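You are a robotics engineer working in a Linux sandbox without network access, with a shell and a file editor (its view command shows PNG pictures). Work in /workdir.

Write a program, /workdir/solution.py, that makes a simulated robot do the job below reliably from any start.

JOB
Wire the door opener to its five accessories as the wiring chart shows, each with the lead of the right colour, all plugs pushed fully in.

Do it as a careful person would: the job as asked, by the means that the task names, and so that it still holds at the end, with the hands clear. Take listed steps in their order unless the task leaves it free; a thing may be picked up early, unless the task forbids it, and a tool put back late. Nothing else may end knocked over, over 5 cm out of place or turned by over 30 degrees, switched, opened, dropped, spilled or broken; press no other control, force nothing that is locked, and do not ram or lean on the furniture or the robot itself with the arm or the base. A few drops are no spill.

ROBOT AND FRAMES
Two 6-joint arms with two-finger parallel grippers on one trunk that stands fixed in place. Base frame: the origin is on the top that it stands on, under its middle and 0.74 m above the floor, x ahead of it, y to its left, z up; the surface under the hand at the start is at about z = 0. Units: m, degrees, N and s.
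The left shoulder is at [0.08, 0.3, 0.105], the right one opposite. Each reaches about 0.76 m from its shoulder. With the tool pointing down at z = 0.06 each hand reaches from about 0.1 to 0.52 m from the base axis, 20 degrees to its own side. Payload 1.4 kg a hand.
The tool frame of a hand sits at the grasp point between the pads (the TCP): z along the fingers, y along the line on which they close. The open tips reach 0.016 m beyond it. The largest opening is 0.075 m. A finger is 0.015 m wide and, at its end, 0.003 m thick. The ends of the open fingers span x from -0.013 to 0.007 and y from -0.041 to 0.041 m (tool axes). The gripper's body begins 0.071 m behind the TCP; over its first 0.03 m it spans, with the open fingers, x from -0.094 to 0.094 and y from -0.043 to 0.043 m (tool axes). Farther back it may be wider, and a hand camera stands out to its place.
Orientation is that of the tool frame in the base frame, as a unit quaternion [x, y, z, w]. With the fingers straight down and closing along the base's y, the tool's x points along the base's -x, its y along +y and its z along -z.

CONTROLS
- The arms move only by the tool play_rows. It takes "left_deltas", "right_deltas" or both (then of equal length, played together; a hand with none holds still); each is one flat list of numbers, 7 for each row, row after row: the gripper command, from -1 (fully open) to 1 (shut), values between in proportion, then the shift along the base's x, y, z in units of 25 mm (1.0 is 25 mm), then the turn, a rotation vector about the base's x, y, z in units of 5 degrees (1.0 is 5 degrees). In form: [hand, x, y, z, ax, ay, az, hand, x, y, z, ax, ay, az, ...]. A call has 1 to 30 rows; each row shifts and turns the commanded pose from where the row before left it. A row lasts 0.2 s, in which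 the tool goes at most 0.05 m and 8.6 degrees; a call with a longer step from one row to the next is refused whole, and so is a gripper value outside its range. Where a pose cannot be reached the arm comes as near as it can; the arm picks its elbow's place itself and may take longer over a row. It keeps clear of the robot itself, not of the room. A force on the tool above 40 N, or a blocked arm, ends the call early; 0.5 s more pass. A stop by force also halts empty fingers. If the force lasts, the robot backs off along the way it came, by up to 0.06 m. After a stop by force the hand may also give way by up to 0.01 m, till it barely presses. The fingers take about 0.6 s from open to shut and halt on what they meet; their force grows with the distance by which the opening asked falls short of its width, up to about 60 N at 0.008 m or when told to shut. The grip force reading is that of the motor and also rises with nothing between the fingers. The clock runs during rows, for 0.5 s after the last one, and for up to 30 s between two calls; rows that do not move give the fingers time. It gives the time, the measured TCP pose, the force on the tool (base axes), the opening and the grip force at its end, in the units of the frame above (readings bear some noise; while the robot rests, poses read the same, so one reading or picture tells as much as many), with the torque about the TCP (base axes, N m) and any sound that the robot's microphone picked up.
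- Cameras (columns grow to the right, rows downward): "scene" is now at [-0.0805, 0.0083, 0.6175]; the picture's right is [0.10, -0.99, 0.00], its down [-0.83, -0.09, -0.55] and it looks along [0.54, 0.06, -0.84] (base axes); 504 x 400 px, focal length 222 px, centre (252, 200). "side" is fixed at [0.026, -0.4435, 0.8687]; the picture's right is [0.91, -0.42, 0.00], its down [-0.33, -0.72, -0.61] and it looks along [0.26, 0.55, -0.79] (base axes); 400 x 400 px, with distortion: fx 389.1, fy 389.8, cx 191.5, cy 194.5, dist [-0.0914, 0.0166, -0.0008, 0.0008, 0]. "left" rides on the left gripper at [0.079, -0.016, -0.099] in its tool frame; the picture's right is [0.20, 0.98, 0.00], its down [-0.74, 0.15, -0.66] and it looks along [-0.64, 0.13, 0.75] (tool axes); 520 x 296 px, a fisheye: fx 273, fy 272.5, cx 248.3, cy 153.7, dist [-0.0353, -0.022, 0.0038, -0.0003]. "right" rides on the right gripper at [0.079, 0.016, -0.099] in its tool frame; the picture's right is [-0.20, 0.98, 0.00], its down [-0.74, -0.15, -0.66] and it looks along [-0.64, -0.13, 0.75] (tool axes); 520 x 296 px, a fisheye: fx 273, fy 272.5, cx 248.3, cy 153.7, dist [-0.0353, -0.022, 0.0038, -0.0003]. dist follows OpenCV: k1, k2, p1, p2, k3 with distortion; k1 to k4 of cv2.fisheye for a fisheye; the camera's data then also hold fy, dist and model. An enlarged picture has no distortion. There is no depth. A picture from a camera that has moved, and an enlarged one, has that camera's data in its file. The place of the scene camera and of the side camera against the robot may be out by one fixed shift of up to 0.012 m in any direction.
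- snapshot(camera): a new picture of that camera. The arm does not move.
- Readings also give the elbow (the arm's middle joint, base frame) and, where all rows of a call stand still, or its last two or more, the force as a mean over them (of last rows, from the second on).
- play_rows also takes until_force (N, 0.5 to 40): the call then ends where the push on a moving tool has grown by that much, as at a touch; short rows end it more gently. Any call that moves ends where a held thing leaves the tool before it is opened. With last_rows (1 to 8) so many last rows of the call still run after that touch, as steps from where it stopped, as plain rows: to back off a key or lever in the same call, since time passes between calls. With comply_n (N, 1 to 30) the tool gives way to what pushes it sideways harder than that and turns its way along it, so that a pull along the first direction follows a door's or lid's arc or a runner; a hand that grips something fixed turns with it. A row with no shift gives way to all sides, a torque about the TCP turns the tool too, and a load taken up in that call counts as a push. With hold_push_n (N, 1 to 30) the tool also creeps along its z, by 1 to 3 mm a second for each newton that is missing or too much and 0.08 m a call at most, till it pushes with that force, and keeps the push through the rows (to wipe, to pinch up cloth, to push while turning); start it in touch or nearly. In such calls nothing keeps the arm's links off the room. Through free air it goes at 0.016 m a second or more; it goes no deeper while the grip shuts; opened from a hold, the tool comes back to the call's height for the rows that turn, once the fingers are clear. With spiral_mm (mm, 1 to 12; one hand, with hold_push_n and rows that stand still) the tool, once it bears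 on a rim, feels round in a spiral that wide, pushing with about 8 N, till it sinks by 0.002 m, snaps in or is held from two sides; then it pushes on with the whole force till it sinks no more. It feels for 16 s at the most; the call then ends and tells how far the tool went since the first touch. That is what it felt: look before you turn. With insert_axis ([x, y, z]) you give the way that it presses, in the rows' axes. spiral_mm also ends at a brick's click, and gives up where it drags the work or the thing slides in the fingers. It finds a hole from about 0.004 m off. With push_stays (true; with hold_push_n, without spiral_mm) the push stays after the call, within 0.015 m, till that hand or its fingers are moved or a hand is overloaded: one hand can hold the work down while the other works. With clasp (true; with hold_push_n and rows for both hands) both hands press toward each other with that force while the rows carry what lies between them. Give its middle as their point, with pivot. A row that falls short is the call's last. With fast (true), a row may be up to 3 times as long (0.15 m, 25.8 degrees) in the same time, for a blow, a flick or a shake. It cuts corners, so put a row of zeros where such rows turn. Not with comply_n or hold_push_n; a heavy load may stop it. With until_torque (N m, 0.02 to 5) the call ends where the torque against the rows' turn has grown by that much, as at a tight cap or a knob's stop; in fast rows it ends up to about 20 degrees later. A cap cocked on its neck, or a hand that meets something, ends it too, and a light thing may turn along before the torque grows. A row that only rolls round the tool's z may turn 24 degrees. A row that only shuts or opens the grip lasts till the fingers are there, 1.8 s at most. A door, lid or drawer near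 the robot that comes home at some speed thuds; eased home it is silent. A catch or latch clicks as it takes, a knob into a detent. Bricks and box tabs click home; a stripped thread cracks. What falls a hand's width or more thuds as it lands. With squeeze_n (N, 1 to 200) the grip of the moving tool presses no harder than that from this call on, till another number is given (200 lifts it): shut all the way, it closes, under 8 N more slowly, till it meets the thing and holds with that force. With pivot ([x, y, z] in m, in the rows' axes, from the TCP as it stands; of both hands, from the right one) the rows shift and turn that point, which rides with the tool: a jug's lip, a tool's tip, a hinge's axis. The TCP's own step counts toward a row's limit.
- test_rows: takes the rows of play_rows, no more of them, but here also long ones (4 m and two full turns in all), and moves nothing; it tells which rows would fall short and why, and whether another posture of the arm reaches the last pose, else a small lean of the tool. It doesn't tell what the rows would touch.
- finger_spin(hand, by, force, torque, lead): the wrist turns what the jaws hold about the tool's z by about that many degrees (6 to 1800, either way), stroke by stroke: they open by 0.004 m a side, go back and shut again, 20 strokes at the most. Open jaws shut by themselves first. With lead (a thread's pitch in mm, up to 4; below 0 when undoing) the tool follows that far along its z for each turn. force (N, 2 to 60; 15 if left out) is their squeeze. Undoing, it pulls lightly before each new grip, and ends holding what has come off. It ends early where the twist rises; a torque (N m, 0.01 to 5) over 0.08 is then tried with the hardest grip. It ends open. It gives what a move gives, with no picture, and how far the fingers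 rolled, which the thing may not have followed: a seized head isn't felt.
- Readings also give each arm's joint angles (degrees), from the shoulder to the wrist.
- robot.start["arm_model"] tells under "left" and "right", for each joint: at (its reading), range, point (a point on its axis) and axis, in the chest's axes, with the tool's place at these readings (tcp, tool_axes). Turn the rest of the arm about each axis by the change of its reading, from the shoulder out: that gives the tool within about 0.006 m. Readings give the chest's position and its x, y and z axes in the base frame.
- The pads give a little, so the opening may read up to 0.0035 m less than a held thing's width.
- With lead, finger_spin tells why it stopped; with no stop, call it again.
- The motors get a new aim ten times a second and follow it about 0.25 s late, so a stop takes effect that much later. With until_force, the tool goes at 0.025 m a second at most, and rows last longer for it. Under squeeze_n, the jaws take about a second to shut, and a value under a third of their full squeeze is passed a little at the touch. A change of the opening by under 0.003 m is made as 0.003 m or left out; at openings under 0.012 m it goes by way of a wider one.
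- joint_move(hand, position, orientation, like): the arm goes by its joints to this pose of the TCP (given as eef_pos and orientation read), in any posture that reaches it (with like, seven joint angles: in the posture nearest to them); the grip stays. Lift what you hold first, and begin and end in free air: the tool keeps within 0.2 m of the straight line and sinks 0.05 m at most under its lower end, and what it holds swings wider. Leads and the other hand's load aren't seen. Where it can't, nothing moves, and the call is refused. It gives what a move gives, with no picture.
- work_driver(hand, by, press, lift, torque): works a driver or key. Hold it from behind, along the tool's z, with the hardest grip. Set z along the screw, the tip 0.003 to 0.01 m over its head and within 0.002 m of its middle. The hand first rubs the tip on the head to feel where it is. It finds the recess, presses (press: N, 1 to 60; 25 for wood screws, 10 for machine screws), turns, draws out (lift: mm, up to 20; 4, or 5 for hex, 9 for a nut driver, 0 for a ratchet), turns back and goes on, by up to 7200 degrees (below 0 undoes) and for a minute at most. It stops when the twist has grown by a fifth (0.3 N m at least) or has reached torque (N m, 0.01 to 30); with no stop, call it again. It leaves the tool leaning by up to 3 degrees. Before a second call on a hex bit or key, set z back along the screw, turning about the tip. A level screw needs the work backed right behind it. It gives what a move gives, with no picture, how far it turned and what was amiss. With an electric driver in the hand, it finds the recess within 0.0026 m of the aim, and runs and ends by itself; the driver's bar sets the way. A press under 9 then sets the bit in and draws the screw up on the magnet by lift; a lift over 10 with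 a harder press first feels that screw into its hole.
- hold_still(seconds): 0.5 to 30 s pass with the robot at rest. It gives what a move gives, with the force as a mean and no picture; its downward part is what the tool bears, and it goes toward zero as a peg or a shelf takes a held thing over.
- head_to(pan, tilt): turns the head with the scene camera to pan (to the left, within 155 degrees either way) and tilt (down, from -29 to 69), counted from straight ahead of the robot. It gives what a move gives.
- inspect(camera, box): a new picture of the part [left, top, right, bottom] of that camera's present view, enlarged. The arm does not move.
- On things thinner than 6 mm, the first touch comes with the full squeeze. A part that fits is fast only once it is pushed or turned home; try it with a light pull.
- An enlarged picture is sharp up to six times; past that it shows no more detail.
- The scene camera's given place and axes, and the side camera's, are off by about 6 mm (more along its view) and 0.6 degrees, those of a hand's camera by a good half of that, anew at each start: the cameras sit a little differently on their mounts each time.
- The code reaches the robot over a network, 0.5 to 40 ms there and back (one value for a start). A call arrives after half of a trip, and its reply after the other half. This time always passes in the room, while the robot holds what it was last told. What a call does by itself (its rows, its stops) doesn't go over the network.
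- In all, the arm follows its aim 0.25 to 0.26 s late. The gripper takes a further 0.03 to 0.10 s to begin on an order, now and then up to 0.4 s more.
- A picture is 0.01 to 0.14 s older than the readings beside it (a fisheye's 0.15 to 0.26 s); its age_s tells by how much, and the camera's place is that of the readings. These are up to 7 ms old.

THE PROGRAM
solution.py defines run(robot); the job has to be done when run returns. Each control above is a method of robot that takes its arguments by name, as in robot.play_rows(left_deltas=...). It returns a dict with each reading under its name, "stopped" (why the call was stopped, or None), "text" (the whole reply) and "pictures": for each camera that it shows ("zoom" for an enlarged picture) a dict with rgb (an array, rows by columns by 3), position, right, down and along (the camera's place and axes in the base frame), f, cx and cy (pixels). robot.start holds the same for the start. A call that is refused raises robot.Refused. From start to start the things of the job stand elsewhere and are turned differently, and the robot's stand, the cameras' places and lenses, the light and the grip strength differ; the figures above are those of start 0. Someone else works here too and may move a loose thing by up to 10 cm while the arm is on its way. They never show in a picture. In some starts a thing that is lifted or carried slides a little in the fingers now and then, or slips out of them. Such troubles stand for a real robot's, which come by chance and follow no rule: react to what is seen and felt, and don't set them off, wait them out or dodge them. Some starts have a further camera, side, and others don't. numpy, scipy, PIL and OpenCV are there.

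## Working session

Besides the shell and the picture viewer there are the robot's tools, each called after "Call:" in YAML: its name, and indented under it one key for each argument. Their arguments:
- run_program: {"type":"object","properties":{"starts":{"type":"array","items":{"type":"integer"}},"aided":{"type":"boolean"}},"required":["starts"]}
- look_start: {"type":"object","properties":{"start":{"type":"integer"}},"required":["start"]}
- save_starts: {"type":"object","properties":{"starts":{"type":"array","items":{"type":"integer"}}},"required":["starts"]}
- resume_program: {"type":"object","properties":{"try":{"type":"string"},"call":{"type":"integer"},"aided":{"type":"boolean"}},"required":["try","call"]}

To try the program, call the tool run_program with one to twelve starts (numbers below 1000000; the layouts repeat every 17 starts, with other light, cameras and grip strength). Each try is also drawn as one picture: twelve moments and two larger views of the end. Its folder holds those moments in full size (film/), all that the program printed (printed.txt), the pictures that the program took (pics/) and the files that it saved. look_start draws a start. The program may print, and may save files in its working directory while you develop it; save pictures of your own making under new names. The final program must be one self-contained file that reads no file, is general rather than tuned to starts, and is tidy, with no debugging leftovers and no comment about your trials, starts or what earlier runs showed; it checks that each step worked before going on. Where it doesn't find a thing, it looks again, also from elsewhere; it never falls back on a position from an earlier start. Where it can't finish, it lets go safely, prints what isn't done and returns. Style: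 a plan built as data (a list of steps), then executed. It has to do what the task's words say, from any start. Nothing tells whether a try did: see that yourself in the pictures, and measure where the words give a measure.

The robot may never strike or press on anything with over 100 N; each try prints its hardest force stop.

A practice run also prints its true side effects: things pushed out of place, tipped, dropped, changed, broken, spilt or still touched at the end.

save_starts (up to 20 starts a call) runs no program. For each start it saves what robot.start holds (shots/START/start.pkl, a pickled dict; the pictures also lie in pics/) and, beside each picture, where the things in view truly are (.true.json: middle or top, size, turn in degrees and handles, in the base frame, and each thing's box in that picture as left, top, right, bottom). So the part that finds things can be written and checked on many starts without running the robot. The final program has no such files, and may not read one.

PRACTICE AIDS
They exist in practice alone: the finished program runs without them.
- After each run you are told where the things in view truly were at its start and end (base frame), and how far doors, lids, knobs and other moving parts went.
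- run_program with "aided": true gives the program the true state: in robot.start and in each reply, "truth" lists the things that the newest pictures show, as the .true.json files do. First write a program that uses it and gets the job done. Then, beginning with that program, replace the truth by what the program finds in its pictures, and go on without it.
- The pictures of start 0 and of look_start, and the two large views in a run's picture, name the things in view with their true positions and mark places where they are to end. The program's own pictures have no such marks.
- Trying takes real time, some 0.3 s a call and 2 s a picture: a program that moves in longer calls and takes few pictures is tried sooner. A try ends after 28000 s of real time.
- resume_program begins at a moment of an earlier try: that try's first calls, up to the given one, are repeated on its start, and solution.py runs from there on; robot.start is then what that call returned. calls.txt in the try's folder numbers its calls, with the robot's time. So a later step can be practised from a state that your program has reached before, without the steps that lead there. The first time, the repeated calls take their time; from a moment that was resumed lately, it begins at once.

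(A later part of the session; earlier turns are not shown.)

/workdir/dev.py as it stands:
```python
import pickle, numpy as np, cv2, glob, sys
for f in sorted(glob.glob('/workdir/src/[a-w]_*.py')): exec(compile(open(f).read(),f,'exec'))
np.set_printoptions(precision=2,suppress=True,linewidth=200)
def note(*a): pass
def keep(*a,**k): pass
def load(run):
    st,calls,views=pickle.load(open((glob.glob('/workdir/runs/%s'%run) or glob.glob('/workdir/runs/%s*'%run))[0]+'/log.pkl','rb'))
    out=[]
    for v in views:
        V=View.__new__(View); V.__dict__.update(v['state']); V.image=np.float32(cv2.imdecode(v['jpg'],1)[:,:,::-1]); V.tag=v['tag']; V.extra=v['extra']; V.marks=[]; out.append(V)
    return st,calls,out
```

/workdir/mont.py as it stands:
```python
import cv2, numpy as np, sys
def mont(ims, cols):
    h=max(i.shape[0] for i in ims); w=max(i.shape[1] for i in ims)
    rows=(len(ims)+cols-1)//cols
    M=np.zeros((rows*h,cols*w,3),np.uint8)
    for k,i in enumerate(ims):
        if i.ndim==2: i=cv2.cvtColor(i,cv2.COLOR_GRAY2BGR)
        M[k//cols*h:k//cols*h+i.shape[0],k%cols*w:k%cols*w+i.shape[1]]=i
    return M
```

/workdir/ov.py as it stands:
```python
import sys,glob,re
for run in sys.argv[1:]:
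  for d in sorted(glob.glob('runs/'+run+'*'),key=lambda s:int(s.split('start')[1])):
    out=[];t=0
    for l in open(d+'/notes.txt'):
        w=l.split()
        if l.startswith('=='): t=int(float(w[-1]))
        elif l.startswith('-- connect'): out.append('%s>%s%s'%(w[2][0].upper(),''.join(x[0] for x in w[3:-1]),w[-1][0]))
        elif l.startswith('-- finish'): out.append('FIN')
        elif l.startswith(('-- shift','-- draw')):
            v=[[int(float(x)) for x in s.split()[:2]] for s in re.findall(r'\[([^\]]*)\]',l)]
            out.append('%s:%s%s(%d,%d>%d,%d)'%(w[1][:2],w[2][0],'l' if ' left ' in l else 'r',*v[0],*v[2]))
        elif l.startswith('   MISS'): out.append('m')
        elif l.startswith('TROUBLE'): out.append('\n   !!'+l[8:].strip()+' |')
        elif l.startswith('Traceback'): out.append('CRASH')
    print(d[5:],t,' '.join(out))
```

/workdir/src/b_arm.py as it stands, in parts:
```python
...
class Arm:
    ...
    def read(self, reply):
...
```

Call:
run_program:
  starts: [100,101,102,103,104,105,106,107]

```text
start 100: the program ran to its end; ended at 952 s after 1106 calls; force stops 1, the hardest at 44 N; side effects: none; picture: runs/032_start100/film.png
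truly, at the start (base frame, m): yellow lead middle [0.23, 0.301, 0.003]; yellow plug middle [0.293, 0.214, 0.008], turned -117.0 degrees; yellow plug middle [0.338, 0.303, 0.008], turned -116.0 degrees; white lead middle [0.181, 0.378, 0.004]; white plug middle [0.288, 0.361, 0.008], turned -72.0 degrees; white plug middle [0.255, 0.456, 0.008], turned -71.0 degrees; red lead middle [0.231, 0.062, 0.004]; red plug middle [0.333, 0.099, 0.008], turned -97.0 degrees; red plug middle [0.319, 0.0, 0.008], turned -98.0 degrees; purple lead middle [0.271, 0.097, 0.003]; purple plug middle [0.36, 0.158, 0.008], turned -83.0 degrees; purple plug middle [0.371, 0.058, 0.008], turned -83.0 degrees; orange lead middle [0.23, -0.209, 0.003]; orange plug middle [0.315, -0.144, 0.008], turned -80.0 degrees; orange plug middle [0.332, -0.242, 0.008], turned -80.0 degrees; wiring chart middle [0.659, 0.158, 0.168], turned -89.0 degrees
truly, at the end (base frame, m): yellow lead middle [0.324, 0.275, 0.031]; yellow plug middle [0.4, 0.16, 0.044], turned -91.0 degrees; yellow plug middle [0.401, 0.39, 0.044], turned -90.0 degrees; white lead middle [0.309, 0.248, 0.022]; white plug middle [0.401, 0.2, 0.045], turned -90.0 degrees; white plug middle [0.401, 0.295, 0.045], turned -90.0 degrees; red lead middle [0.313, 0.0, 0.024]; red plug middle [0.401, 0.08, 0.045], turned -90.0 degrees; red plug middle [0.401, -0.08, 0.045], turned -90.0 degrees; purple lead middle [0.32, -0.059, 0.03]; purple plug middle [0.4, 0.04, 0.044], turned -89.0 degrees; purple plug middle [0.401, -0.165, 0.045], turned -90.0 degrees; orange lead middle [0.334, -0.129, 0.033]; orange plug middle [0.4, -0.001, 0.045], turned -88.0 degrees; orange plug middle [0.401, -0.255, 0.045], turned -91.0 degrees

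start 101: the program ran to its end; ended at 821 s after 993 calls; force stops 0; side effects: none; picture: runs/032_start101/film.png
truly, at the start (base frame, m): yellow lead middle [0.145, 0.061, 0.004]; yellow plug middle [0.246, 0.023, 0.008], turned -83.0 degrees; yellow plug middle [0.234, 0.123, 0.008], turned -83.0 degrees; white lead middle [0.251, 0.267, 0.003]; white plug middle [0.318, 0.183, 0.008], turned -113.0 degrees; white plug middle [0.358, 0.275, 0.008], turned -113.0 degrees; red lead middle [0.208, -0.119, 0.003]; red plug middle [0.316, -0.121, 0.008], turned -119.0 degrees; red plug middle [0.267, -0.209, 0.008], turned -119.0 degrees; purple lead middle [0.221, 0.05, 0.003]; purple plug middle [0.325, 0.077, 0.008], turned -103.0 degrees; purple plug middle [0.302, -0.02, 0.008], turned -103.0 degrees; orange lead middle [0.261, -0.41, 0.003]; orange plug middle [0.325, -0.324, 0.008], turned -64.0 degrees; orange plug middle [0.368, -0.415, 0.008], turned -64.0 degrees; wiring chart middle [0.66, 0.11, 0.168], turned -92.0 degrees
truly, at the end (base frame, m): yellow lead middle [0.327, 0.174, 0.027]; yellow plug middle [0.401, 0.06, 0.045], turned -90.0 degrees; yellow plug middle [0.401, 0.29, 0.045], turned -90.0 degrees; white lead middle [0.308, 0.147, 0.024]; white plug middle [0.401, 0.1, 0.045], turned -90.0 degrees; white plug middle [0.4, 0.195, 0.044], turned -90.0 degrees; red lead middle [0.313, -0.1, 0.024]; red plug middle [0.401, -0.02, 0.045], turned -90.0 degrees; red plug middle [0.401, -0.18, 0.045], turned -90.0 degrees; purple lead middle [0.319, -0.163, 0.028]; purple plug middle [0.401, -0.06, 0.045], turned -90.0 degrees; purple plug middle [0.4, -0.265, 0.044], turned -90.0 degrees; orange lead middle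 [0.334, -0.227, 0.035]; orange plug middle [0.401, -0.1, 0.045], turned -90.0 degrees; orange plug middle [0.401, -0.355, 0.045], turned -91.0 degrees

start 102: the program ran to its end; ended at 1946 s after 13967 calls; force stops 0; side effects: none; picture: runs/032_start102/film.png
truly, at the start (base frame, m): yellow lead middle [0.161, 0.079, 0.003]; yellow plug middle [0.261, 0.04, 0.008], turned -83.0 degrees; yellow plug middle [0.25, 0.139, 0.008], turned -83.0 degrees; white lead middle [0.222, 0.265, 0.003]; white plug middle [0.319, 0.217, 0.008], turned -89.0 degrees; white plug middle [0.316, 0.317, 0.008], turned -89.0 degrees; red lead middle [0.215, -0.102, 0.003]; red plug middle [0.321, -0.087, 0.008], turned -110.0 degrees; red plug middle [0.287, -0.181, 0.008], turned -110.0 degrees; purple lead middle [0.254, 0.071, 0.003]; purple plug middle [0.336, 0.142, 0.008], turned -77.0 degrees; purple plug middle [0.358, 0.044, 0.008], turned -77.0 degrees; orange lead middle [0.275, -0.207, 0.003]; orange plug middle [0.373, -0.163, 0.008], turned -94.0 degrees; orange plug middle [0.366, -0.263, 0.008], turned -94.0 degrees; wiring chart middle [0.66, 0.119, 0.168], turned -85.0 degrees
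truly, at the end (base frame, m): yellow lead middle [0.325, 0.225, 0.031]; yellow plug middle [0.401, 0.11, 0.045], turned -91.0 degrees; yellow plug middle [0.401, 0.34, 0.045], turned -90.0 degrees; white lead middle [0.246, 0.398, 0.009]; white plug middle [0.348, 0.379, 0.011], turned -83.0 degrees; white plug middle [0.312, 0.373, 0.008], turned -139.0 degrees; red lead middle [0.313, -0.05, 0.025]; red plug middle [0.401, 0.03, 0.045], turned -89.0 degrees; red plug middle [0.4, -0.13, 0.045], turned -91.0 degrees; purple lead middle [0.319, -0.112, 0.033]; purple plug middle [0.4, -0.01, 0.045], turned -89.0 degrees; purple plug middle [0.401, -0.215, 0.045], turned -90.0 degrees; orange lead middle [0.334, -0.177, 0.035]; orange plug middle [0.401, -0.05, 0.044], turned -90.0 degrees; orange plug middle [0.4, -0.305, 0.045], turned -91.0 degrees
Not done: could not plug in a lead's one end: neither hand gets to the white plug or its cable
Not done: could not plug in a lead's other end: neither hand gets to the white plug or its cable
Not done: the white lead is not plugged fully into BEAM RECEIVER
Not done: the white lead is not plugged fully into port 1

start 103: the program ran to its end; ended at 901 s after 1004 calls; force stops 0; side effects: none; picture: runs/032_start103/film.png
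truly, at the start (base frame, m): yellow lead middle [0.222, -0.009, 0.003]; yellow plug middle [0.328, 0.011, 0.008], turned -54.0 degrees; yellow plug middle [0.271, 0.083, 0.008], turned -57.0 degrees; white lead middle [0.237, 0.235, 0.003]; white plug middle [0.322, 0.168, 0.008], turned -100.0 degrees; white plug middle [0.34, 0.267, 0.008], turned -100.0 degrees; red lead middle [0.271, -0.175, 0.003]; red plug middle [0.361, -0.116, 0.008], turned -85.0 degrees; red plug middle [0.371, -0.216, 0.008], turned -84.0 degrees; purple lead middle [0.24, 0.005, 0.006]; purple plug middle [0.355, 0.054, 0.008], turned -87.0 degrees; purple plug middle [0.311, -0.066, 0.008], turned -100.0 degrees; orange lead middle [0.24, -0.286, 0.003]; orange plug middle [0.347, -0.294, 0.008], turned -122.0 degrees; orange plug middle [0.295, -0.379, 0.008], turned -122.0 degrees; wiring chart middle [0.676, 0.023, 0.168], turned -89.0 degrees
truly, at the end (base frame, m): yellow lead middle [0.326, 0.175, 0.03]; yellow plug middle [0.401, 0.06, 0.045], turned -90.0 degrees; yellow plug middle [0.401, 0.29, 0.045], turned -90.0 degrees; white lead middle [0.307, 0.148, 0.027]; white plug middle [0.401, 0.1, 0.045], turned -90.0 degrees; white plug middle [0.401, 0.195, 0.045], turned -90.0 degrees; red lead middle [0.313, -0.101, 0.025]; red plug middle [0.401, -0.02, 0.045], turned -89.0 degrees; red plug middle [0.401, -0.18, 0.045], turned -90.0 degrees; purple lead middle [0.319, -0.163, 0.031]; purple plug middle [0.401, -0.06, 0.045], turned -90.0 degrees; purple plug middle [0.4, -0.265, 0.045], turned -91.0 degrees; orange lead middle [0.333, -0.229, 0.037]; orange plug middle [0.401, -0.101, 0.045], turned -88.0 degrees; orange plug middle [0.401, -0.355, 0.045], turned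 -90.0 degrees

start 104: the program ran to its end; ended at 910 s after 1114 calls; force stops 0; side effects: none; picture: runs/032_start104/film.png
truly, at the start (base frame, m): yellow lead middle [0.22, 0.188, 0.005]; yellow plug middle [0.313, 0.134, 0.008], turned -92.0 degrees; yellow plug middle [0.317, 0.234, 0.008], turned -92.0 degrees; white lead middle [0.23, 0.277, 0.003]; white plug middle [0.338, 0.287, 0.008], turned -57.0 degrees; white plug middle [0.283, 0.371, 0.008], turned -57.0 degrees; red lead middle [0.146, -0.01, 0.003]; red plug middle [0.252, 0.009, 0.008], turned -108.0 degrees; red plug middle [0.222, -0.087, 0.008], turned -108.0 degrees; purple lead middle [0.275, -0.108, 0.003]; purple plug middle [0.365, -0.058, 0.008], turned -91.0 degrees; purple plug middle [0.364, -0.158, 0.008], turned -91.0 degrees; orange lead middle [0.242, -0.335, 0.003]; orange plug middle [0.325, -0.267, 0.008], turned -78.0 degrees; orange plug middle [0.346, -0.365, 0.008], turned -78.0 degrees; wiring chart middle [0.663, 0.018, 0.168], turned -93.0 degrees
truly, at the end (base frame, m): yellow lead middle [0.325, 0.175, 0.029]; yellow plug middle [0.401, 0.06, 0.045], turned -91.0 degrees; yellow plug middle [0.401, 0.29, 0.045], turned -89.0 degrees; white lead middle [0.308, 0.147, 0.026]; white plug middle [0.4, 0.1, 0.045], turned -90.0 degrees; white plug middle [0.401, 0.195, 0.044], turned -90.0 degrees; red lead middle [0.314, -0.095, 0.024]; red plug middle [0.401, -0.02, 0.045], turned -90.0 degrees; red plug middle [0.401, -0.18, 0.045], turned -90.0 degrees; purple lead middle [0.323, -0.162, 0.03]; purple plug middle [0.401, -0.06, 0.045], turned -89.0 degrees; purple plug middle [0.401, -0.265, 0.045], turned -91.0 degrees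; orange lead middle [0.334, -0.227, 0.036]; orange plug middle [0.401, -0.1, 0.045], turned -90.0 degrees; orange plug middle [0.401, -0.355, 0.045], turned -91.0 degrees

start 105: the program ran to its end; ended at 943 s after 1041 calls; force stops 3, the hardest at 41 N; side effects: none; picture: runs/032_start105/film.png
truly, at the start (base frame, m): yellow lead middle [0.156, -0.044, 0.004]; yellow plug middle [0.263, -0.055, 0.008], turned -68.0 degrees; yellow plug middle [0.226, 0.038, 0.008], turned -68.0 degrees; white lead middle [0.256, 0.277, 0.003]; white plug middle [0.363, 0.265, 0.008], turned -69.0 degrees; white plug middle [0.326, 0.358, 0.008], turned -69.0 degrees; red lead middle [0.245, -0.202, 0.003]; red plug middle [0.35, -0.179, 0.008], turned -106.0 degrees; red plug middle [0.323, -0.276, 0.008], turned -106.0 degrees; purple lead middle [0.247, -0.038, 0.003]; purple plug middle [0.333, 0.033, 0.008], turned -88.0 degrees; purple plug middle [0.337, -0.067, 0.008], turned -88.0 degrees; orange lead middle [0.207, -0.372, 0.003]; orange plug middle [0.306, -0.332, 0.008], turned -96.0 degrees; orange plug middle [0.296, -0.431, 0.008], turned -96.0 degrees; wiring chart middle [0.649, 0.009, 0.168], turned -88.0 degrees
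truly, at the end (base frame, m): yellow lead middle [0.326, 0.125, 0.027]; yellow plug middle [0.401, 0.01, 0.045], turned -91.0 degrees; yellow plug middle [0.4, 0.24, 0.044], turned -89.0 degrees; white lead middle [0.308, 0.093, 0.023]; white plug middle [0.401, 0.05, 0.045], turned -90.0 degrees; white plug middle [0.401, 0.145, 0.045], turned -90.0 degrees; red lead middle [0.313, -0.151, 0.025]; red plug middle [0.401, -0.07, 0.045], turned -89.0 degrees; red plug middle [0.4, -0.23, 0.045], turned -90.0 degrees; purple lead middle [0.322, -0.221, 0.032]; purple plug middle [0.401, -0.11, 0.045], turned -89.0 degrees; purple plug middle [0.401, -0.315, 0.045], turned -90.0 degrees; orange lead middle [0.334, -0.277, 0.035]; orange plug middle [0.4, -0.15, 0.046], turned -90.0 degrees; orange plug middle [0.401, -0.405, 0.045], turned -91.0 degrees

start 106: the program ran to its end; ended at 866 s after 1027 calls; force stops 0; side effects: none; picture: runs/032_start106/film.png
truly, at the start (base frame, m): yellow lead middle [0.216, 0.188, 0.003]; yellow plug middle [0.277, 0.1, 0.008], turned -117.0 degrees; yellow plug middle [0.323, 0.189, 0.008], turned -117.0 degrees; white lead middle [0.255, 0.331, 0.003]; white plug middle [0.349, 0.279, 0.008], turned -91.0 degrees; white plug middle [0.351, 0.379, 0.008], turned -91.0 degrees; red lead middle [0.253, -0.115, 0.003]; red plug middle [0.357, -0.086, 0.008], turned -102.0 degrees; red plug middle [0.336, -0.184, 0.008], turned -102.0 degrees; purple lead middle [0.266, 0.073, 0.003]; purple plug middle [0.367, 0.109, 0.008], turned -98.0 degrees; purple plug middle [0.353, 0.01, 0.008], turned -98.0 degrees; orange lead middle [0.2, -0.253, 0.003]; orange plug middle [0.306, -0.269, 0.008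], turned -126.0 degrees; orange plug middle [0.247, -0.349, 0.008], turned -126.0 degrees; wiring chart middle [0.636, 0.037, 0.168], turned -90.0 degrees
truly, at the end (base frame, m): yellow lead middle [0.326, 0.175, 0.028]; yellow plug middle [0.401, 0.06, 0.045], turned -90.0 degrees; yellow plug middle [0.4, 0.29, 0.044], turned -90.0 degrees; white lead middle [0.308, 0.147, 0.025]; white plug middle [0.401, 0.1, 0.045], turned -90.0 degrees; white plug middle [0.4, 0.195, 0.044], turned -90.0 degrees; red lead middle [0.313, -0.1, 0.024]; red plug middle [0.401, -0.02, 0.045], turned -90.0 degrees; red plug middle [0.401, -0.18, 0.045], turned -90.0 degrees; purple lead middle [0.32, -0.16, 0.029]; purple plug middle [0.401, -0.06, 0.045], turned -90.0 degrees; purple plug middle [0.401, -0.265, 0.045], turned -90.0 degrees; orange lead middle [0.335, -0.227, 0.033]; orange plug middle [0.401, -0.1, 0.045], turned -90.0 degrees; orange plug middle [0.401, -0.355, 0.045], turned -91.0 degrees

start 107: the program ran to its end; ended at 960 s after 1069 calls; force stops 0; side effects: none; picture: runs/032_start107/film.png
truly, at the start (base frame, m): yellow lead middle [0.255, 0.011, 0.003]; yellow plug middle [0.363, -0.001, 0.008], turned -70.0 degrees; yellow plug middle [0.323, 0.097, 0.008], turned -65.0 degrees; white lead middle [0.19, 0.281, 0.003]; white plug middle [0.295, 0.259, 0.008], turned -74.0 degrees; white plug middle [0.267, 0.355, 0.008], turned -74.0 degrees; red lead middle [0.174, -0.084, 0.003]; red plug middle [0.241, 0.0, 0.008], turned -67.0 degrees; red plug middle [0.281, -0.091, 0.008], turned -66.0 degrees; purple lead middle [0.245, 0.008, 0.004]; purple plug middle [0.347, 0.043, 0.008], turned -98.0 degrees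; purple plug middle [0.332, -0.049, 0.008], turned -93.0 degrees; orange lead middle [0.185, -0.374, 0.003]; orange plug middle [0.253, -0.29, 0.008], turned -67.0 degrees; orange plug middle [0.292, -0.382, 0.008], turned -67.0 degrees; wiring chart middle [0.654, -0.029, 0.168], turned -86.0 degrees
truly, at the end (base frame, m): yellow lead middle [0.325, 0.175, 0.029]; yellow plug middle [0.401, 0.06, 0.045], turned -91.0 degrees; yellow plug middle [0.4, 0.29, 0.044], turned -90.0 degrees; white lead middle [0.307, 0.148, 0.027]; white plug middle [0.401, 0.1, 0.045], turned -91.0 degrees; white plug middle [0.401, 0.195, 0.045], turned -90.0 degrees; red lead middle [0.313, -0.101, 0.025]; red plug middle [0.401, -0.02, 0.045], turned -89.0 degrees; red plug middle [0.4, -0.18, 0.045], turned -90.0 degrees; purple lead middle [0.319, -0.16, 0.031]; purple plug middle [0.401, -0.06, 0.045], turned -90.0 degrees; purple plug middle [0.401, -0.265, 0.045], turned -90.0 degrees; orange lead middle [0.334, -0.228, 0.037]; orange plug middle [0.401, -0.1, 0.045], turned -90.0 degrees; orange plug middle [0.401, -0.355, 0.045], turned -91.0 degrees
```

```bash
cd /workdir && python3 ov.py 032 | cut -c1-220; grep -n "^--\|TROUBLE\|^scan\|^order\|^==" runs/032_start102/notes.txt | cut -c1-200 | grep -n "white\|TROUBLE" | grep -v "scan" | head -60
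```

```text
032_start100 950 sh:wl(291,368>350,262) W>BRl W>p1l R>p4l R>WBr O>BBr O>p6r dr:pr(369,59>246,50) 
   !!422 the fingers did not close on the cable alone | dr:pr(369,59>256,49) sh:pl(268,122>225,-75) 
   !!502 the purple plug is not where it was seen | sh:pl(269,122>250,-100) P>p5l sh:pl(260,-97>250,-137) sh:pr(235,-138>212,-112) P>Kr dr:yl(338,305>289,329) 
   !!770 the left arm could not make its move | dr:yl(292,218>224,247) 
   !!787 the left arm could not make its move | dr:yl(292,218>196,258) 
   !!803 the left arm could not make its move | dr:yl(292,218>187,262) Y>p2l Y>BSl
032_start101 819 sh:wl(362,278>350,337) sh:wl(322,187>287,312) 
   !!89 the left arm could not make its move | Y>p2l sh:yl(236,171>350,262) Y>BSl sh:pr(305,-15>250,0) R>WBr R>p4r dr:pl(327,81>284,93) sh:pr(251,-13>262,-200) P>p5r P>Kr W>p1l W>BRl O>BBr O>p6r
032_start102 842 sh:wl(331,321>300,362) sh:wl(333,223>262,375) 
   !!85 the left arm could not make its move | sh:wl(326,226>362,387) Y>p2l m Y>BSl R>WBr R>p4r O>BBr O>p6r dr:pl(350,146>306,137) dr:pl(373,50>224,2) sh:pl(273,86>225,-100) P>p5r sh:pr(248,-117>275,-150) P>Kr 
   !!842 neither hand gets to the white plug or its cable | 
   !!842 neither hand gets to the white plug or its cable | 
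   !!842 neither hand gets to the white plug or its cable | 
   !!842 neither hand gets to the white plug or its cable | 
   !!842 neither hand gets to the white plug or its cable | 
   !!842 neither hand gets to the white plug or its cable | 
   !!842 neither hand gets to the white plug or its cable | 
   !!842 neither hand gets to the white plug or its cable | 
   !!842 neither hand gets to the white plug or its cable | 
   !!842 neither hand gets to the white plug or its cable | 
   !!842 neither hand gets to the white plug or its cable | 
   !!842 neither hand gets to the white plug or its cable | 
   !!842 neither hand gets to the white plug or its cable | 
   !!842 neither hand gets to the white plug or its cable | 
   !!842 neither hand gets to the white plug or its cable | 
   !!842 neither hand gets to the white plug or its cable | 
   !!842 neither hand gets to the white plug or its cable | 
   !!842 neither hand gets to the white plug or its cable | 
   !!842 neither hand gets to the white plug or its cable | 
   !!842 neither hand gets to the white plug or its cable | 
   !!842 neither hand gets to the white plug or its cable | 
   !!842 neither hand gets to the white plug or its cable | 
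   !!842 neither hand gets to the white plug or its cable | 
   !!842 neither hand gets to the white plug or its cable | 
   !!842 neither hand gets to the white plug or its cable | 
   !!842 neither hand gets to the white plug or its cable | 
   !!842 neither hand gets to the white plug or its cable | 
   !!842 neither hand gets to the white plug or its cable | 
   !!842 neither hand gets to the white plug or its cable | 
   !!842 neither hand gets to the white plug or its cable | 
   !!842 neither hand gets to the white plug or its cable | 
   !!842 neither hand gets to the white plug or its cable |
032_start103 899 sh:pr(327,-61>225,-100) R>WBr m R>p4r m P>p5r sh:pr(258,-156>362,-225) P>Kr sh:wl(337,176>262,150) sh:wl(355,276>262,250) Y>p2l dr:yl(299,137>265,109) sh:yl(207,144>275,200) Y>BSl W>BRl W>p1l O>BBr O>p6r
032_start104 907 R>p4r m R>WBr Y>BSl Y>p2l dr:wl(332,281>287,251) sh:wl(222,207>237,137) sh:wl(221,294>237,225) W>p1l m m m W>BRl sh:or(323,-272>337,-312) dr:pr(361,-163>277,-174) dr:pr(347,-106>272,-162) 
   !!614 the fingers did not close on the cable alone | dr:pr(350,-110>259,-202) P>Kr P>p5r O>BBr m O>p6r
032_start105 940 sh:wl(367,278>250,137) Y>p2r sh:yr(234,85>350,112) Y>BSl FIN sh:pr(336,-60>212,-112) R>WBr R>p4r O>BBr O>p6r P>p5r P>Kr sh:wl(288,321>262,225) W>p1l W>BRl 
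   !!784 the white plug lies out of reach | sh:wl(262,213>250,187) 
   !!801 the white plug is not where it was seen | dr:wl(262,213>240,175) sh:wr(167,174>237,137) W>BRl
032_start106 863 sh:wl(366,288>300,312) Y>p2l Y>BSl R>WBr R>p4r sh:or(262,-359>337,-337) O>BBr O>p6r dr:pl(389,113>295,120) sh:pl(287,19>237,-137) P>p5r sh:pr(247,-170>250,-175) P>Kr sh:wl(294,311>262,137) sh:wl(294,317>
032_start107 957 R>p4r R>WBr dr:pr(328,-46>263,-42) 
   !!168 the fingers did not close on the cable alone | dr:pr(328,-45>198,-20) P>p5r 
   !!257 something keeps the hand from the purple plug | sh:pl(218,19>337,25) P>p5r sh:pr(227,-188>337,-237) P>Kr sh:wl(287,263>237,137) sh:yl(196,47>325,125) Y>p2l m Y>BSl sh:wl(259,354>300,325) W>BRl W>p1l O>BBr O>p6r
6:24:order yellow red orange purple white
8:26:-- shift white [331.2 321.9   7.5] left [30.0  0.0] [300.0 362.5   7.5] 0.00 -0.04
10:64:-- shift white [333.5 223.3   7.5] left [30.0  0.0] [262.5 375.0   7.5] -25.00 -0.44
11:87:TROUBLE 85 the left arm could not make its move
14:107:-- shift white [326.2 226.2   7.5] left [30.0  0.0] [362.5 387.5   7.5] 0.00 -0.47
26:279:order red orange purple white
38:401:order orange purple white
50:517:order purple white
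74:746:order white
78:788:TROUBLE 842 neither hand gets to the white plug or its cable
81:829:TROUBLE 842 neither hand gets to the white plug or its cable
84:870:TROUBLE 842 neither hand gets to the white plug or its cable
87:911:TROUBLE 842 neither hand gets to the white plug or its cable
91:953:TROUBLE 842 neither hand gets to the white plug or its cable
94:994:TROUBLE 842 neither hand gets to the white plug or its cable
97:1035:TROUBLE 842 neither hand gets to the white plug or its cable
100:1076:TROUBLE 842 neither hand gets to the white plug or its cable
103:1088:order white
107:1130:TROUBLE 842 neither hand gets to the white plug or its cable
110:1171:TROUBLE 842 neither hand gets to the white plug or its cable
113:1212:TROUBLE 842 neither hand gets to the white plug or its cable
116:1253:TROUBLE 842 neither hand gets to the white plug or its cable
120:1295:TROUBLE 842 neither hand gets to the white plug or its cable
123:1336:TROUBLE 842 neither hand gets to the white plug or its cable
126:1377:TROUBLE 842 neither hand gets to the white plug or its cable
129:1418:TROUBLE 842 neither hand gets to the white plug or its cable
132:1430:order white
136:1472:TROUBLE 842 neither hand gets to the white plug or its cable
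139:1513:TROUBLE 842 neither hand gets to the white plug or its cable
142:1554:TROUBLE 842 neither hand gets to the white plug or its cable
145:1595:TROUBLE 842 neither hand gets to the white plug or its cable
149:1637:TROUBLE 842 neither hand gets to the white plug or its cable
152:1678:TROUBLE 842 neither hand gets to the white plug or its cable
155:1719:TROUBLE 842 neither hand gets to the white plug or its cable
158:1760:TROUBLE 842 neither hand gets to the white plug or its cable
161:1772:order white
165:1814:TROUBLE 842 neither hand gets to the white plug or its cable
168:1855:TROUBLE 842 neither hand gets to the white plug or its cable
171:1896:TROUBLE 842 neither hand gets to the white plug or its cable
174:1937:TROUBLE 842 neither hand gets to the white plug or its cable
178:1979:TROUBLE 842 neither hand gets to the white plug or its cable
181:2020:TROUBLE 842 neither hand gets to the white plug or its cable
184:2061:TROUBLE 842 neither hand gets to the white plug or its cable
187:2102:TROUBLE 842 neither hand gets to the white plug or its cable
```

```bash
cd /workdir && cat sc.py | head -40; grep -c "^scan" runs/032_start102/notes.txt
```

```text
# sc.py RUN [first last]: the scans of a run as top-down mosaics, one per scan, with the step that followed
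import sys,pickle,re,numpy as np,cv2
import solution as S
from mont import mont
run='runs/'+sys.argv[1]
st,calls,views=pickle.load(open(run+'/log.pkl','rb'))
lines=open(run+'/notes.txt').read().split('\n')
scans=[];cur=[]
for i,l in enumerate(lines):
    m=re.match(r'\s*\[view (\d+)\] scene',l)
    if m: cur.append(int(m.group(1)))
    elif l.startswith('scan'):
        nxt=next((x for x in lines[i+1:] if x.startswith(('-- shift','-- draw','-- connect','-- finish','-- lift','scan'))),'')
        if not nxt.startswith('scan'): scans.append((cur[-8:] if len(cur)==8 else cur[-6:],nxt))
        cur=[]
a,b=(int(sys.argv[2]),int(sys.argv[3])) if len(sys.argv)>3 else (0,99)
px=0.002 if min(b,len(scans)-1)-a>5 else 0.00135
X,Y=np.meshgrid(np.arange(0.45,0.08,-px),np.arange(0.5,-0.5,-px),indexing='ij')
P=np.dstack([X,Y,np.full_like(X,0.005)])
ims=[]
for n,(ks,nxt) in enumerate(scans):
    if not a<=n<=b: continue
    out=np.zeros(X.shape+(3,),np.uint8);best=np.full(X.shape,9.0)
    for k in ks:
        v=views[k];view=S.View.__new__(S.View);view.__dict__.update(v['state']);img=cv2.imdecode(v['jpg'],1)
        uv=view.project(P);d=np.abs(uv/view.size-0.5).max(-1);ok=(d<0.5)&(d<best)
        out[ok]=S.sample(img,uv)[ok];best[ok]=d[ok]
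    nums=[[float(x) for x in g.split()] for g in re.findall(r'\[([-\d. ]+)\]',nxt)]
    to=lambda p:(int((0.5-p[1]/1000)/px),int((0.45-p[0]/1000)/px))
    if nxt.startswith('-- shift'): cv2.arrowedLine(out,to(nums[0]),to(nums[2]),(0,255,0),1,cv2.LINE_AA,0,0.1)
    if nxt.startswith('-- draw'): cv2.arrowedLine(out,to(nums[2]),to(np.add(nums[2],nums[3])),(255,255,0),1,cv2.LINE_AA,0,0.1)
    cv2.putText(out,'%d %s'%(n,re.sub(r'\[.*?\]','',nxt[3:])[:34]),(3,out.shape[0]-5),0,0.45,(0,255,255),1,cv2.LINE_AA)
    ims.append(out)
cv2.imwrite('v/a.png',mont(ims,3 if px==0.002 else 2));print(len(scans))
16
```

```bash
cd /workdir && python3 sc.py 032_start102 0 3; sed -n 60,135p runs/032_start102/notes.txt | grep -v "view\|shift left" | cut -c1-200; sed -n 735,790p runs/032_start102/notes.txt | grep -v "view" | cut -c1-220 | head -14
```

```text
16
scan y/p r/o [] | white [303.6 359.0] 12 [333.5 223.3] 0 | yellow [265.6 144.7] 12 [276.6  46.0] 12 | red [336.8 -80.0] -24 [ 303.2 -172.7] -24 | purple [351.1 147.5] 12 [373.7  50.2] 12 | orange [ 38
   refused would fall short: row 28, 29, 30 (row 28: the arm would meet the robot's body; short by 0.012 m and 2.0 degree
   refused would fall short: row 28 (row 28: the arm would meet the robot's body; short by 0.003 m and 1.0 degrees; anoth
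-- shift white [333.5 223.3   7.5] left [30.0  0.0] [262.5 375.0   7.5] -25.00 -0.44
jump [-0.3  0.0 -0.7  0.6 -0.2 -0.6]
find 0.89 [-0.2 -2.6 -0.9] [320.2 214.8   9.3] [-0.5  0.0 -3.8] 0.91
track [0.1 0.9 1.5] [-0.1  0.2 -3.3] 0.92
   error [15.9  0.7 -6.5]
track [ 0.4  1.2 -1.6] [-0.8  0.1 -3.6] 0.91
   error [-1.1  0.5 -3.8]
track [-0.7  0.2 -0.8] [-0.5 -0.4 -3.4] 0.89
   error [-1.1  0.1 -1.2]
grip 14.00 [ 1.3  0.0 16.0] [0.0 0.3 0.0] err [-1.1  0.1 -1.2]
   haul [311.1 216.7  39.1] [-1.9  1.0 -1.4] 14.00
   haul [311.0 216.9  49.5] [-1.8  0.8  0.2] 14.00
   foreign 0.00
   haul [303.8 233.8  52.7] [-0.3  0.3 -0.6] 14.00
   haul [288.4 267.7  53.1] [-0.0  0.9 -1.0] 14.00
STOP left None [278.7 291.6  51.9] [ 4.4 -2.3  2.4] True
TROUBLE 85 the left arm could not make its move
   haul [276.9 290.8  51.4] [ 0.1 -0.0  0.1] 14.00
   haul [276.6 277.6  47.2] [ 7.5 -1.4  5.0] 14.00
   haul [294.5 246.9  49.5] [4.1 0.0 2.7] 14.00
   haul [310.1 215.5  50.6] [2.9 2.2 1.5] 14.00
   haul [305.4 220.0  22.1] [ 7.6 -2.4  0.7] 14.00
== make room for a lead 103.40
scan y/p r/o [] | white [308.4 361.4] 12 [326.2 226.2] 0 | yellow [265.7 144.7] 12 [276.6  46.0] 12 | red [336.8 -80.0] -24 [ 303.2 -172.7] -24 | purple [351.1 147.5] 12 [373.7  50.2] 12 | orange [ 38
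   refused would fall short: row 27, 28, 29, 30 (row 27: the arm would meet the robot's body; short by 0.012 m and 2.0 de
   refused would fall short: row 28 (row 28: the arm would meet the robot's body; short by 0.003 m and 1.0 degrees; anoth
   refused would fall short: row 28 (row 28: the arm would meet the robot's body; short by 0.003 m and 1.0 degrees; anoth
   refused would fall short: row 28, 29 (row 28: the arm would meet the robot's body; short by 0.009 m and 2.0 degrees; a
   refused would fall short: row 28, 29 (row 28: the arm would meet the robot's body; short by 0.009 m and 2.0 degrees; a
   refused would fall short: row 28, 29 (row 28: the arm would meet the robot's body; short by 0.009 m and 2.0 degrees; a
-- shift white [326.2 226.2   7.5] left [30.0  0.0] [362.5 387.5   7.5] 0.00 -0.47
jump [-0.5  1.4 -1.0  0.1 -0.9 -1.0]
find 0.89 [-0.8 -2.5 -1.1] [312.2 217.9   9.1] [-0.3 -0.2 -3.7] 0.92
track [ 0.1 -0.6  1.7] [-0.3  0.0 -3.7] 0.95
   error [17.1  0.0 -5.3]
track [ 1.1  3.0 -1.6] [-0.4  0.3 -3.3] 0.88
   error [-1.6  4.5 -4.1]
track [-1.2 -0.0 -0.7] [-0.6 -0.3 -3.4] 0.94
   error [-2.6  1.0 -2.3]
track [ 0.1 -0.6  0.7] [-0.7 -0.1 -3.6] 0.95
   error [ 0.3 -1.5  0.7]
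grip 14.00 [-0.8 -0.0 15.0] [0.0 0.7 0.0] err [ 0.3 -1.5  0.7]
   haul [302.9 221.7  38.0] [-2.9  0.4 -1.2] 14.00
   haul [301.2 221.8  49.2] [-1.2  0.3 -0.4] 14.00
   foreign 0.00
   haul [305.0 240.7  49.4] [ 0.6 -1.1  0.8] 14.00
   haul [314.3 276.0  49.9] [ 0.2 -0.9  0.3] 14.00
   haul [322.4 310.3  50.6] [ 0.9  0.3 -0.4] 14.00
   haul [333.6 346.0  50.0] [-1.4  0.1  0.2] 14.00
   haul [340.3 381.6  50.7] [ 0.8  0.1 -0.4] 14.00
   SOUND ['heard: snap']
   push 21 [-26.6  -2.3  -1.8] 0 0 
   push 26 [-31.0  -1.8   9.4] 0 0 
scan p/r o/r p/o ['BACKUP BATTERY', 'BEAM SENDER', 'KEYPAD', 'WALL BUTTON', 'port 2', 'port 4', 'port 5', 'port 6'] | white [328.2 378.9] -48 [ 157.7 -388.1] 119 | yellow | red | purple | orange
== choose the next lead 842.40
order white
== make room for a lead 842.40
== plug in a lead's one end 842.40
-- ends BEAM RECEIVER 0.47 False False port 1 0.02 False False
   refused would fall short: row 27, 28 (row 27: the arm would meet the robot's body; short by 0.005 m and 1.0 degrees; a
   refused would fall short: row 27, 28 (row 27: the arm would meet the robot's body; short by 0.005 m and 1.0 degrees; a
   refused would fall short: row 28, 29, 30 (row 28: the arm would meet the robot's body; short by 0.019 m and 4.0 degree
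   refused would fall short: row 28, 29, 30 (row 28: the arm would meet the robot's body; short by 0.036 m and 8.0 degree
   refused would fall short: row 28, 29 (row 28: the arm would meet the robot's body; short by 0.005 m and 1.0 degrees; a
```

View /workdir/v/a.png

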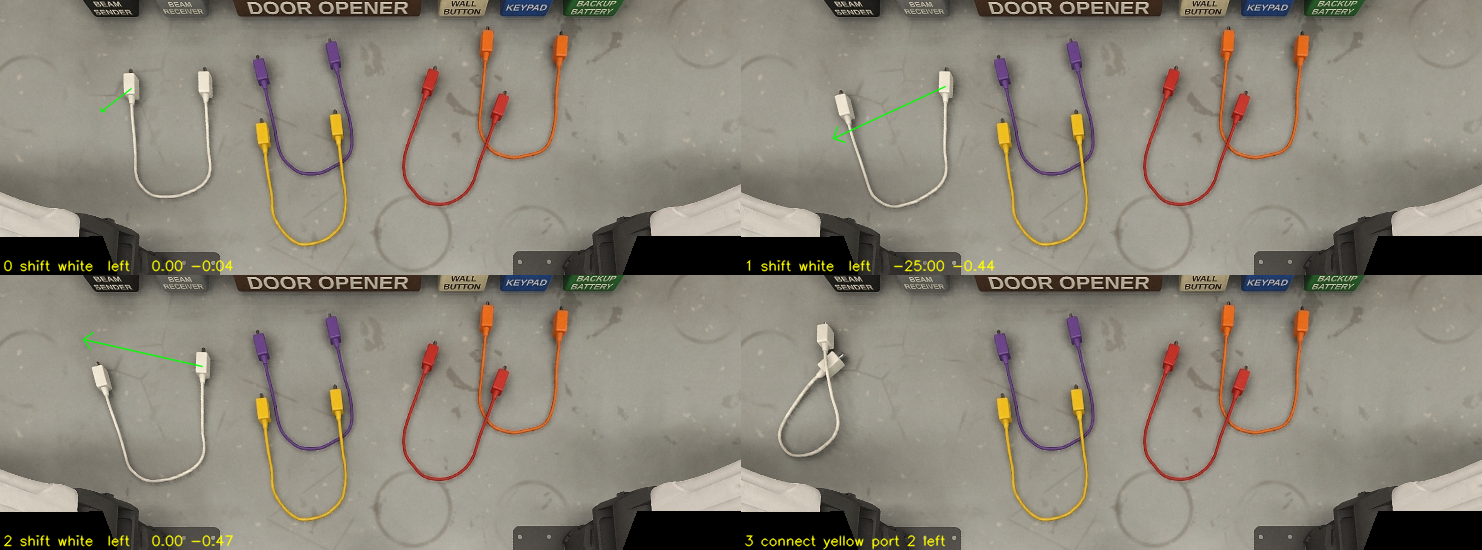

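```bash
cd /workdir && grep "^scan" runs/032_start102/notes.txt | sed 's/.*| white/white/; s/| yellow.*//' ; sed -n 745,790p runs/032_start102/notes.txt | grep -v "view" | cut -c1-150 | sort | uniq -c | sort -rn | head -8; grep "TROUBLE.*could not make its move" -B3 runs/032_start10[01]/notes.txt | cut -c1-170
```

```text
white [331.2 321.9] 0 [333.5 222.4] 0 
white [303.6 359.0] 12 [333.5 223.3] 0 
white [308.4 361.4] 12 [326.2 226.2] 0 
white [ 157.7 -388.1] 119 [155.2 402.8] -119 
white [ 157.7 -388.1] 119 [155.2 402.1] -119 
white [328.2 378.9] -48 [ 157.7 -388.1] 119 
white [ 157.7 -386.6] 119 [155.2 402.1] -119 
white [ 157.7 -386.6] 119 [155.2 402.1] -119 
white [ 157.7 -387.4] 119 [155.2 402.1] -119 
white [ 157.7 -387.4] 119 [155.2 402.1] -119 
white [ 157.7 -387.4] 119 [155.2 402.8] -119 
white [328.2 378.9] -48 [ 157.7 -388.1] 119 
white [328.2 378.9] -48 [ 157.7 -388.1] 119 
white [328.2 378.9] -48 [ 157.7 -386.6] 119 
white [328.2 378.9] -48 [ 157.7 -387.4] 119 
white [328.2 378.9] -48 [ 157.7 -388.1] 119 
      8    refused would fall short: row 28, 29 (row 28: the arm would meet the robot's body; short by 0.005 m and 1.0 degrees; a
      2 == plug in a lead's one end 842.40
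      2 -- ends BEAM RECEIVER 0.47 False False port 1 0.02 False False
      2    refused would fall short: row 27, 28 (row 27: the arm would meet the robot's body; short by 0.005 m and 1.0 degrees; a
      2    refused would fall short: row 27 (row 27: the arm would meet the robot's body; short by 0.004 m and 1.0 degrees; anoth
      2    refused would fall short: row 25 (row 25: the arm would meet the robot's body; short by 0.006 m and 1.0 degrees; anoth
      2    refused would fall short: row 25 (row 25: the arm would meet the robot's body; short by 0.004 m and 1.0 degrees; anoth
      2    refused would fall short: row 24 (row 24: the arm would meet the robot's body; short by 0.004 m and 1.0 degrees; anoth
runs/032_start100/notes.txt-   haul [224.1 373.8  20.1] [0.2 0.7 0.5] 1.90
runs/032_start100/notes.txt-   haul [215.1 380.7  19.8] [1.1 0.6 0.8] 1.90
runs/032_start100/notes.txt-STOP left stopped in row 8 (left hand): the force on the tool passed its limit at 44 N (the readings are from after the stop); the commanded p
runs/032_start100/notes.txt:TROUBLE 770 the left arm could not make its move
--
runs/032_start100/notes.txt--- draw yellow [292.6 218.2   7.5] left [3.0 0.0] [224.5 247.5   7.5] [ -70.0 -121.2    0.0] [208.5 177.2   7.5] 0.33 True
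runs/032_start100/notes.txt-jump [ 0.3  0.0  1.1 -0.1  0.5 -0.7]
runs/032_start100/notes.txt-STOP left None [227.6 246.8  21.6] [0.6 0.6 3.7] True
runs/032_start100/notes.txt:TROUBLE 787 the left arm could not make its move
--
runs/032_start100/notes.txt--- draw yellow [292.6 218.2   7.5] left [-12.0   0.0] [196.5 258.1   7.5] [-107.2  -90.0    0.0] [186.4 205.7   7.5] 0.35 True
runs/032_start100/notes.txt-jump [-0.1 -0.3  1.3 -1.2  0.7  0.8]
runs/032_start100/notes.txt-STOP left None [202.4 253.6  21.3] [-0.4 -0.6  2.7] True
runs/032_start100/notes.txt:TROUBLE 803 the left arm could not make its move
--
runs/032_start101/notes.txt-   haul [276.7 314.0  50.6] [ 0.2 -1.0  0.1] 14.10
runs/032_start101/notes.txt-   haul [275.3 312.4  22.8] [1.6 0.6 1.7] 14.10
runs/032_start101/notes.txt-STOP left None [251.4 322.3  48.6] [ 0.4 -1.5 -4.7] True
runs/032_start101/notes.txt:TROUBLE 89 the left arm could not make its move
```

```bash
cd /workdir && cat > e25.py <<'EOF'
import glob,re,collections
rows=collections.defaultdict(list)
for f in sorted(glob.glob('runs/02[2-9]*/notes.txt')+glob.glob('runs/03*/notes.txt')):
    run=f.split('/')[1]; n=int(run.split('start')[1]); L=open(f).read().split('\n')
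    first=next((l.split()[2] for l in L if l.startswith('-- connect') and l.split()[2] in('white','yellow')),'?')
    col='';c=collections.Counter();why=[]
    for l in L:
        if l.startswith(('-- connect','-- shift','-- draw')):
            col=l.split()[2]
            if col in('white','yellow'): c[l.split()[1]]+=1
        if l.startswith('TROUBLE') and col in('white','yellow'): c['T']+=1; why.append(' '.join(l.split()[2:])[:28])
    rows[n%17].append('%s %s s%d d%d T%d%s'%(run[:3]+'_'+str(n),first[0].upper(),c['shift'],c['draw'],c['T'],''))
for k in sorted(rows): print(k,' | '.join(rows[k]))
EOF
python3 e25.py; grep -l "\[ 15[0-9].[0-9] -3[89]\|\[15[0-9].[0-9] [34][089][0-9].[0-9]\] -1" runs/02[6-9]*/notes.txt runs/03*/notes.txt; grep -n "nested\|fenced" src_v*/f_job.py | cut -c1-170
```

```text
0 022_0 W s2 d3 T13 | 025_0 W s2 d0 T0 | 029_51 Y s3 d0 T0 | 030_68 Y s5 d1 T4 | 031_34 Y s5 d1 T2 | 032_102 Y s3 d0 T1
1 026_18 W s2 d1 T1 | 031_35 Y s2 d0 T0 | 032_103 Y s3 d1 T0
2 022_2 W s2 d3 T9 | 026_19 Y s3 d2 T2 | 031_36 Y s2 d1 T0 | 032_104 Y s2 d1 T0
3 022_3 W s3 d4 T2 | 023_3 W s4 d4 T1 | 028_37 Y s3 d0 T2 | 032_105 Y s5 d1 T2
4 022_4 W s5 d2 T16 | 023_4 W s7 d5 T2 | 028_38 Y s2 d0 T0 | 032_106 Y s3 d0 T0
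5 023_5 W s3 d0 T0 | 026_22 W s2 d1 T0 | 029_39 Y s3 d1 T0 | 030_56 Y s2 d1 T2 | 032_107 Y s3 d0 T0
6 023_6 Y s2 d1 T0 | 028_40 Y s2 d0 T0
7 024_7 W s1 d8 T1 | 026_24 Y s1 d0 T0 | 031_41 Y s1 d0 T1
8 024_8 W s3 d8 T4 | 025_8 W s5 d3 T2 | 028_42 Y s2 d0 T0
9 024_9 W s3 d0 T4 | 027_26 Y s3 d0 T0 | 031_43 Y s1 d0 T0
10 024_10 W s3 d0 T0 | 027_27 W s3 d1 T1 | 031_44 Y s6 d0 T0
11 025_11 Y s0 d1 T0 | 029_45 Y s1 d4 T14 | 030_62 Y s1 d2 T1 | 030_79 Y s1 d2 T0
12 027_29 W s4 d0 T0 | 031_46 Y s2 d0 T0
13 025_13 W s4 d4 T7 | 029_47 Y s3 d0 T0
14 027_31 W s2 d2 T5 | 028_48 Y s2 d0 T0 | 029_65 Y s3 d0 T1 | 030_82 Y s2 d0 T0
15 027_32 W s2 d4 T4 | 028_49 W s3 d4 T0 | 029_66 W s1 d2 T0 | 030_83 W s2 d2 T0 | 032_100 W s1 d4 T3
16 027_33 W s2 d0 T0 | 031_50 Y s3 d0 T1 | 032_101 Y s3 d0 T1
runs/032_start102/notes.txt
src_v2/f_job.py:574:            fenced = sum(bench.under_arch([first], bench.seat(name), 0) for name in later.sockets)
src_v2/f_job.py:575:            return buried + 0.4 * crowded + 0.6 * fenced
src_v3/f_job.py:596:            fenced = sum(bench.under_arch([first], bench.seat(name), 0) for name in later.sockets)
src_v3/f_job.py:597:            return buried + 0.4 * crowded + 0.6 * fenced
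src_v4/f_job.py:629:            fenced = sum(bench.under_arch([first], bench.seat(name), 0) for name in later.sockets)
src_v4/f_job.py:630:            return buried + 0.4 * crowded + 0.6 * fenced
src_v5/f_job.py:634:            fenced = sum(bench.under_arch([first], bench.seat(name), 0) for name in later.sockets)
src_v5/f_job.py:635:            return 5 * (later in bench.above[first]) + buried + 0.4 * crowded + 0.6 * fenced
src_v6/f_job.py:656:            fenced = sum(bench.under_arch([first], bench.seat(name), 0) for name in later.sockets)
src_v6/f_job.py:657:            return 5 * (later in bench.above[first]) + buried + 0.4 * crowded + 0.6 * fenced
src_v7/f_job.py:659:            fenced = sum(bench.under_arch([first], bench.seat(name), 0) for name in later.sockets)
src_v7/f_job.py:660:            nested = all(bench.under_arch([later], bench.seat(name), 0) for name in first.sockets)
src_v7/f_job.py:661:            return 5 * (later in bench.above[first]) + 2 * nested + buried + 0.4 * crowded + 0.3 * fenced
```

```bash
cd /workdir && cat t16.py | head -30; cat > e26.py <<'EOF'
from dev import *
st,calls,views=load('032_start102')
print(np.array(st['arm_model']['left']['point']), st['chest position'])
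for n,k,r in calls:
    if n=='snapshot': print([ (a,r[a]) for a in r if 'elbow' in a or 'eef' in a]); break
sc=[v for v in views if v.tag=='scene']
v=sc[-6]
print(v.position)
import itertools
from mont import mont
cv2.imwrite('v/a.png',mont([np.uint8(x.image[:,:,::-1]) for x in sc[-6:]],3))
EOF
python3 e26.py; grep -h "^-- shift" runs/02[6-9]*/notes.txt runs/03*/notes.txt | awk '{print $NF}' | sort -n | head -20 | tr '\n' ' '
```

```text
# crossings on recorded scans: t16.py RUN i j k ...
from dev import *
from mont import *
import re
def scans_of(run):
    st,calls,V=load(run)
    lines=open(glob.glob('runs/'+run+'*')[0]+'/notes.txt').read().split('\n')
    first=[];out=[];cur=[]
    for i,l in enumerate(lines):
        m=re.match(r'\s*\[view (\d+)\] (scene|tile)',l)
        if m: cur.append(int(m.group(1)))
        elif l.startswith('[(') : first=cur[-4:];cur=[]
        elif l.startswith('scan'):
            nxt=next((x for x in lines[i+1:] if x.startswith(('-- shift','-- draw','-- connect','-- finish','scan'))),'')
            if not nxt.startswith('scan'): out.append([V[k] for k in (cur if len(cur)<=8 else cur[-6:])])
            cur=[]
    if not out: tiles=[v for v in V if v.tag=='tile']; return tiles,[tiles]
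    return [V[k] for k in first],out
def bench_of(dev_tiles):
    b=Bench(None); it=itertools.cycle(dev_tiles); b.look=lambda p,h: next(it); b.whole=dev_tiles[0]
    b.chart=[(1,'white','BEAM RECEIVER'),(2,'yellow','BEAM SENDER'),(4,'red','WALL BUTTON'),(5,'purple','KEYPAD'),(6,'orange','BACKUP BATTERY')]
    assert b.find_sockets()
    table=np.array(list(itertools.product(np.linspace(0.2, 0.38, 20), np.linspace(0.0, 0.25, 30), [0]))); t=np.median(sample(dev_tiles[1].image,dev_tiles[1].project(table)),0); b.tint=t/t.mean()
    return b
def rescan(b,tiles):
    b.whole=tiles[0]
    b.look=lambda p,h: min(tiles,key=lambda v:np.abs(v.project(p)/v.size-0.5).max()); b.scan()
COLS=dict(white=(255,255,255),yellow=(0,255,255),red=(0,0,255),purple=(255,0,160),orange=(0,140,255))
def picture(b,tiles,title,px=0.0015):
    X,Y=np.meshgrid(np.arange(0.42,0.12,-px),np.arange(0.38,-0.38,-px),indexing='ij'); P=np.dstack([X,Y,np.full_like(X,0.004)])
[[ 0.06  0.3  -0.04]
 [ 0.08  0.3   0.  ]
 [ 0.08  0.3   0.  ]
 [ 0.19  0.3   0.24]
 [ 0.44  0.3   0.26]
 [ 0.48  0.29  0.18]
 [ 0.44  0.3   0.15]] [0.0, -0.0001, 0.105]
[]
[-0.07  0.    0.63]
-0.47 -0.44 -0.34 -0.33 -0.32 -0.26 -0.23 -0.15 -0.13 -0.12 -0.09 -0.08 -0.08 -0.06 -0.06 -0.05 -0.05 -0.05 -0.05 -0.04 
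```

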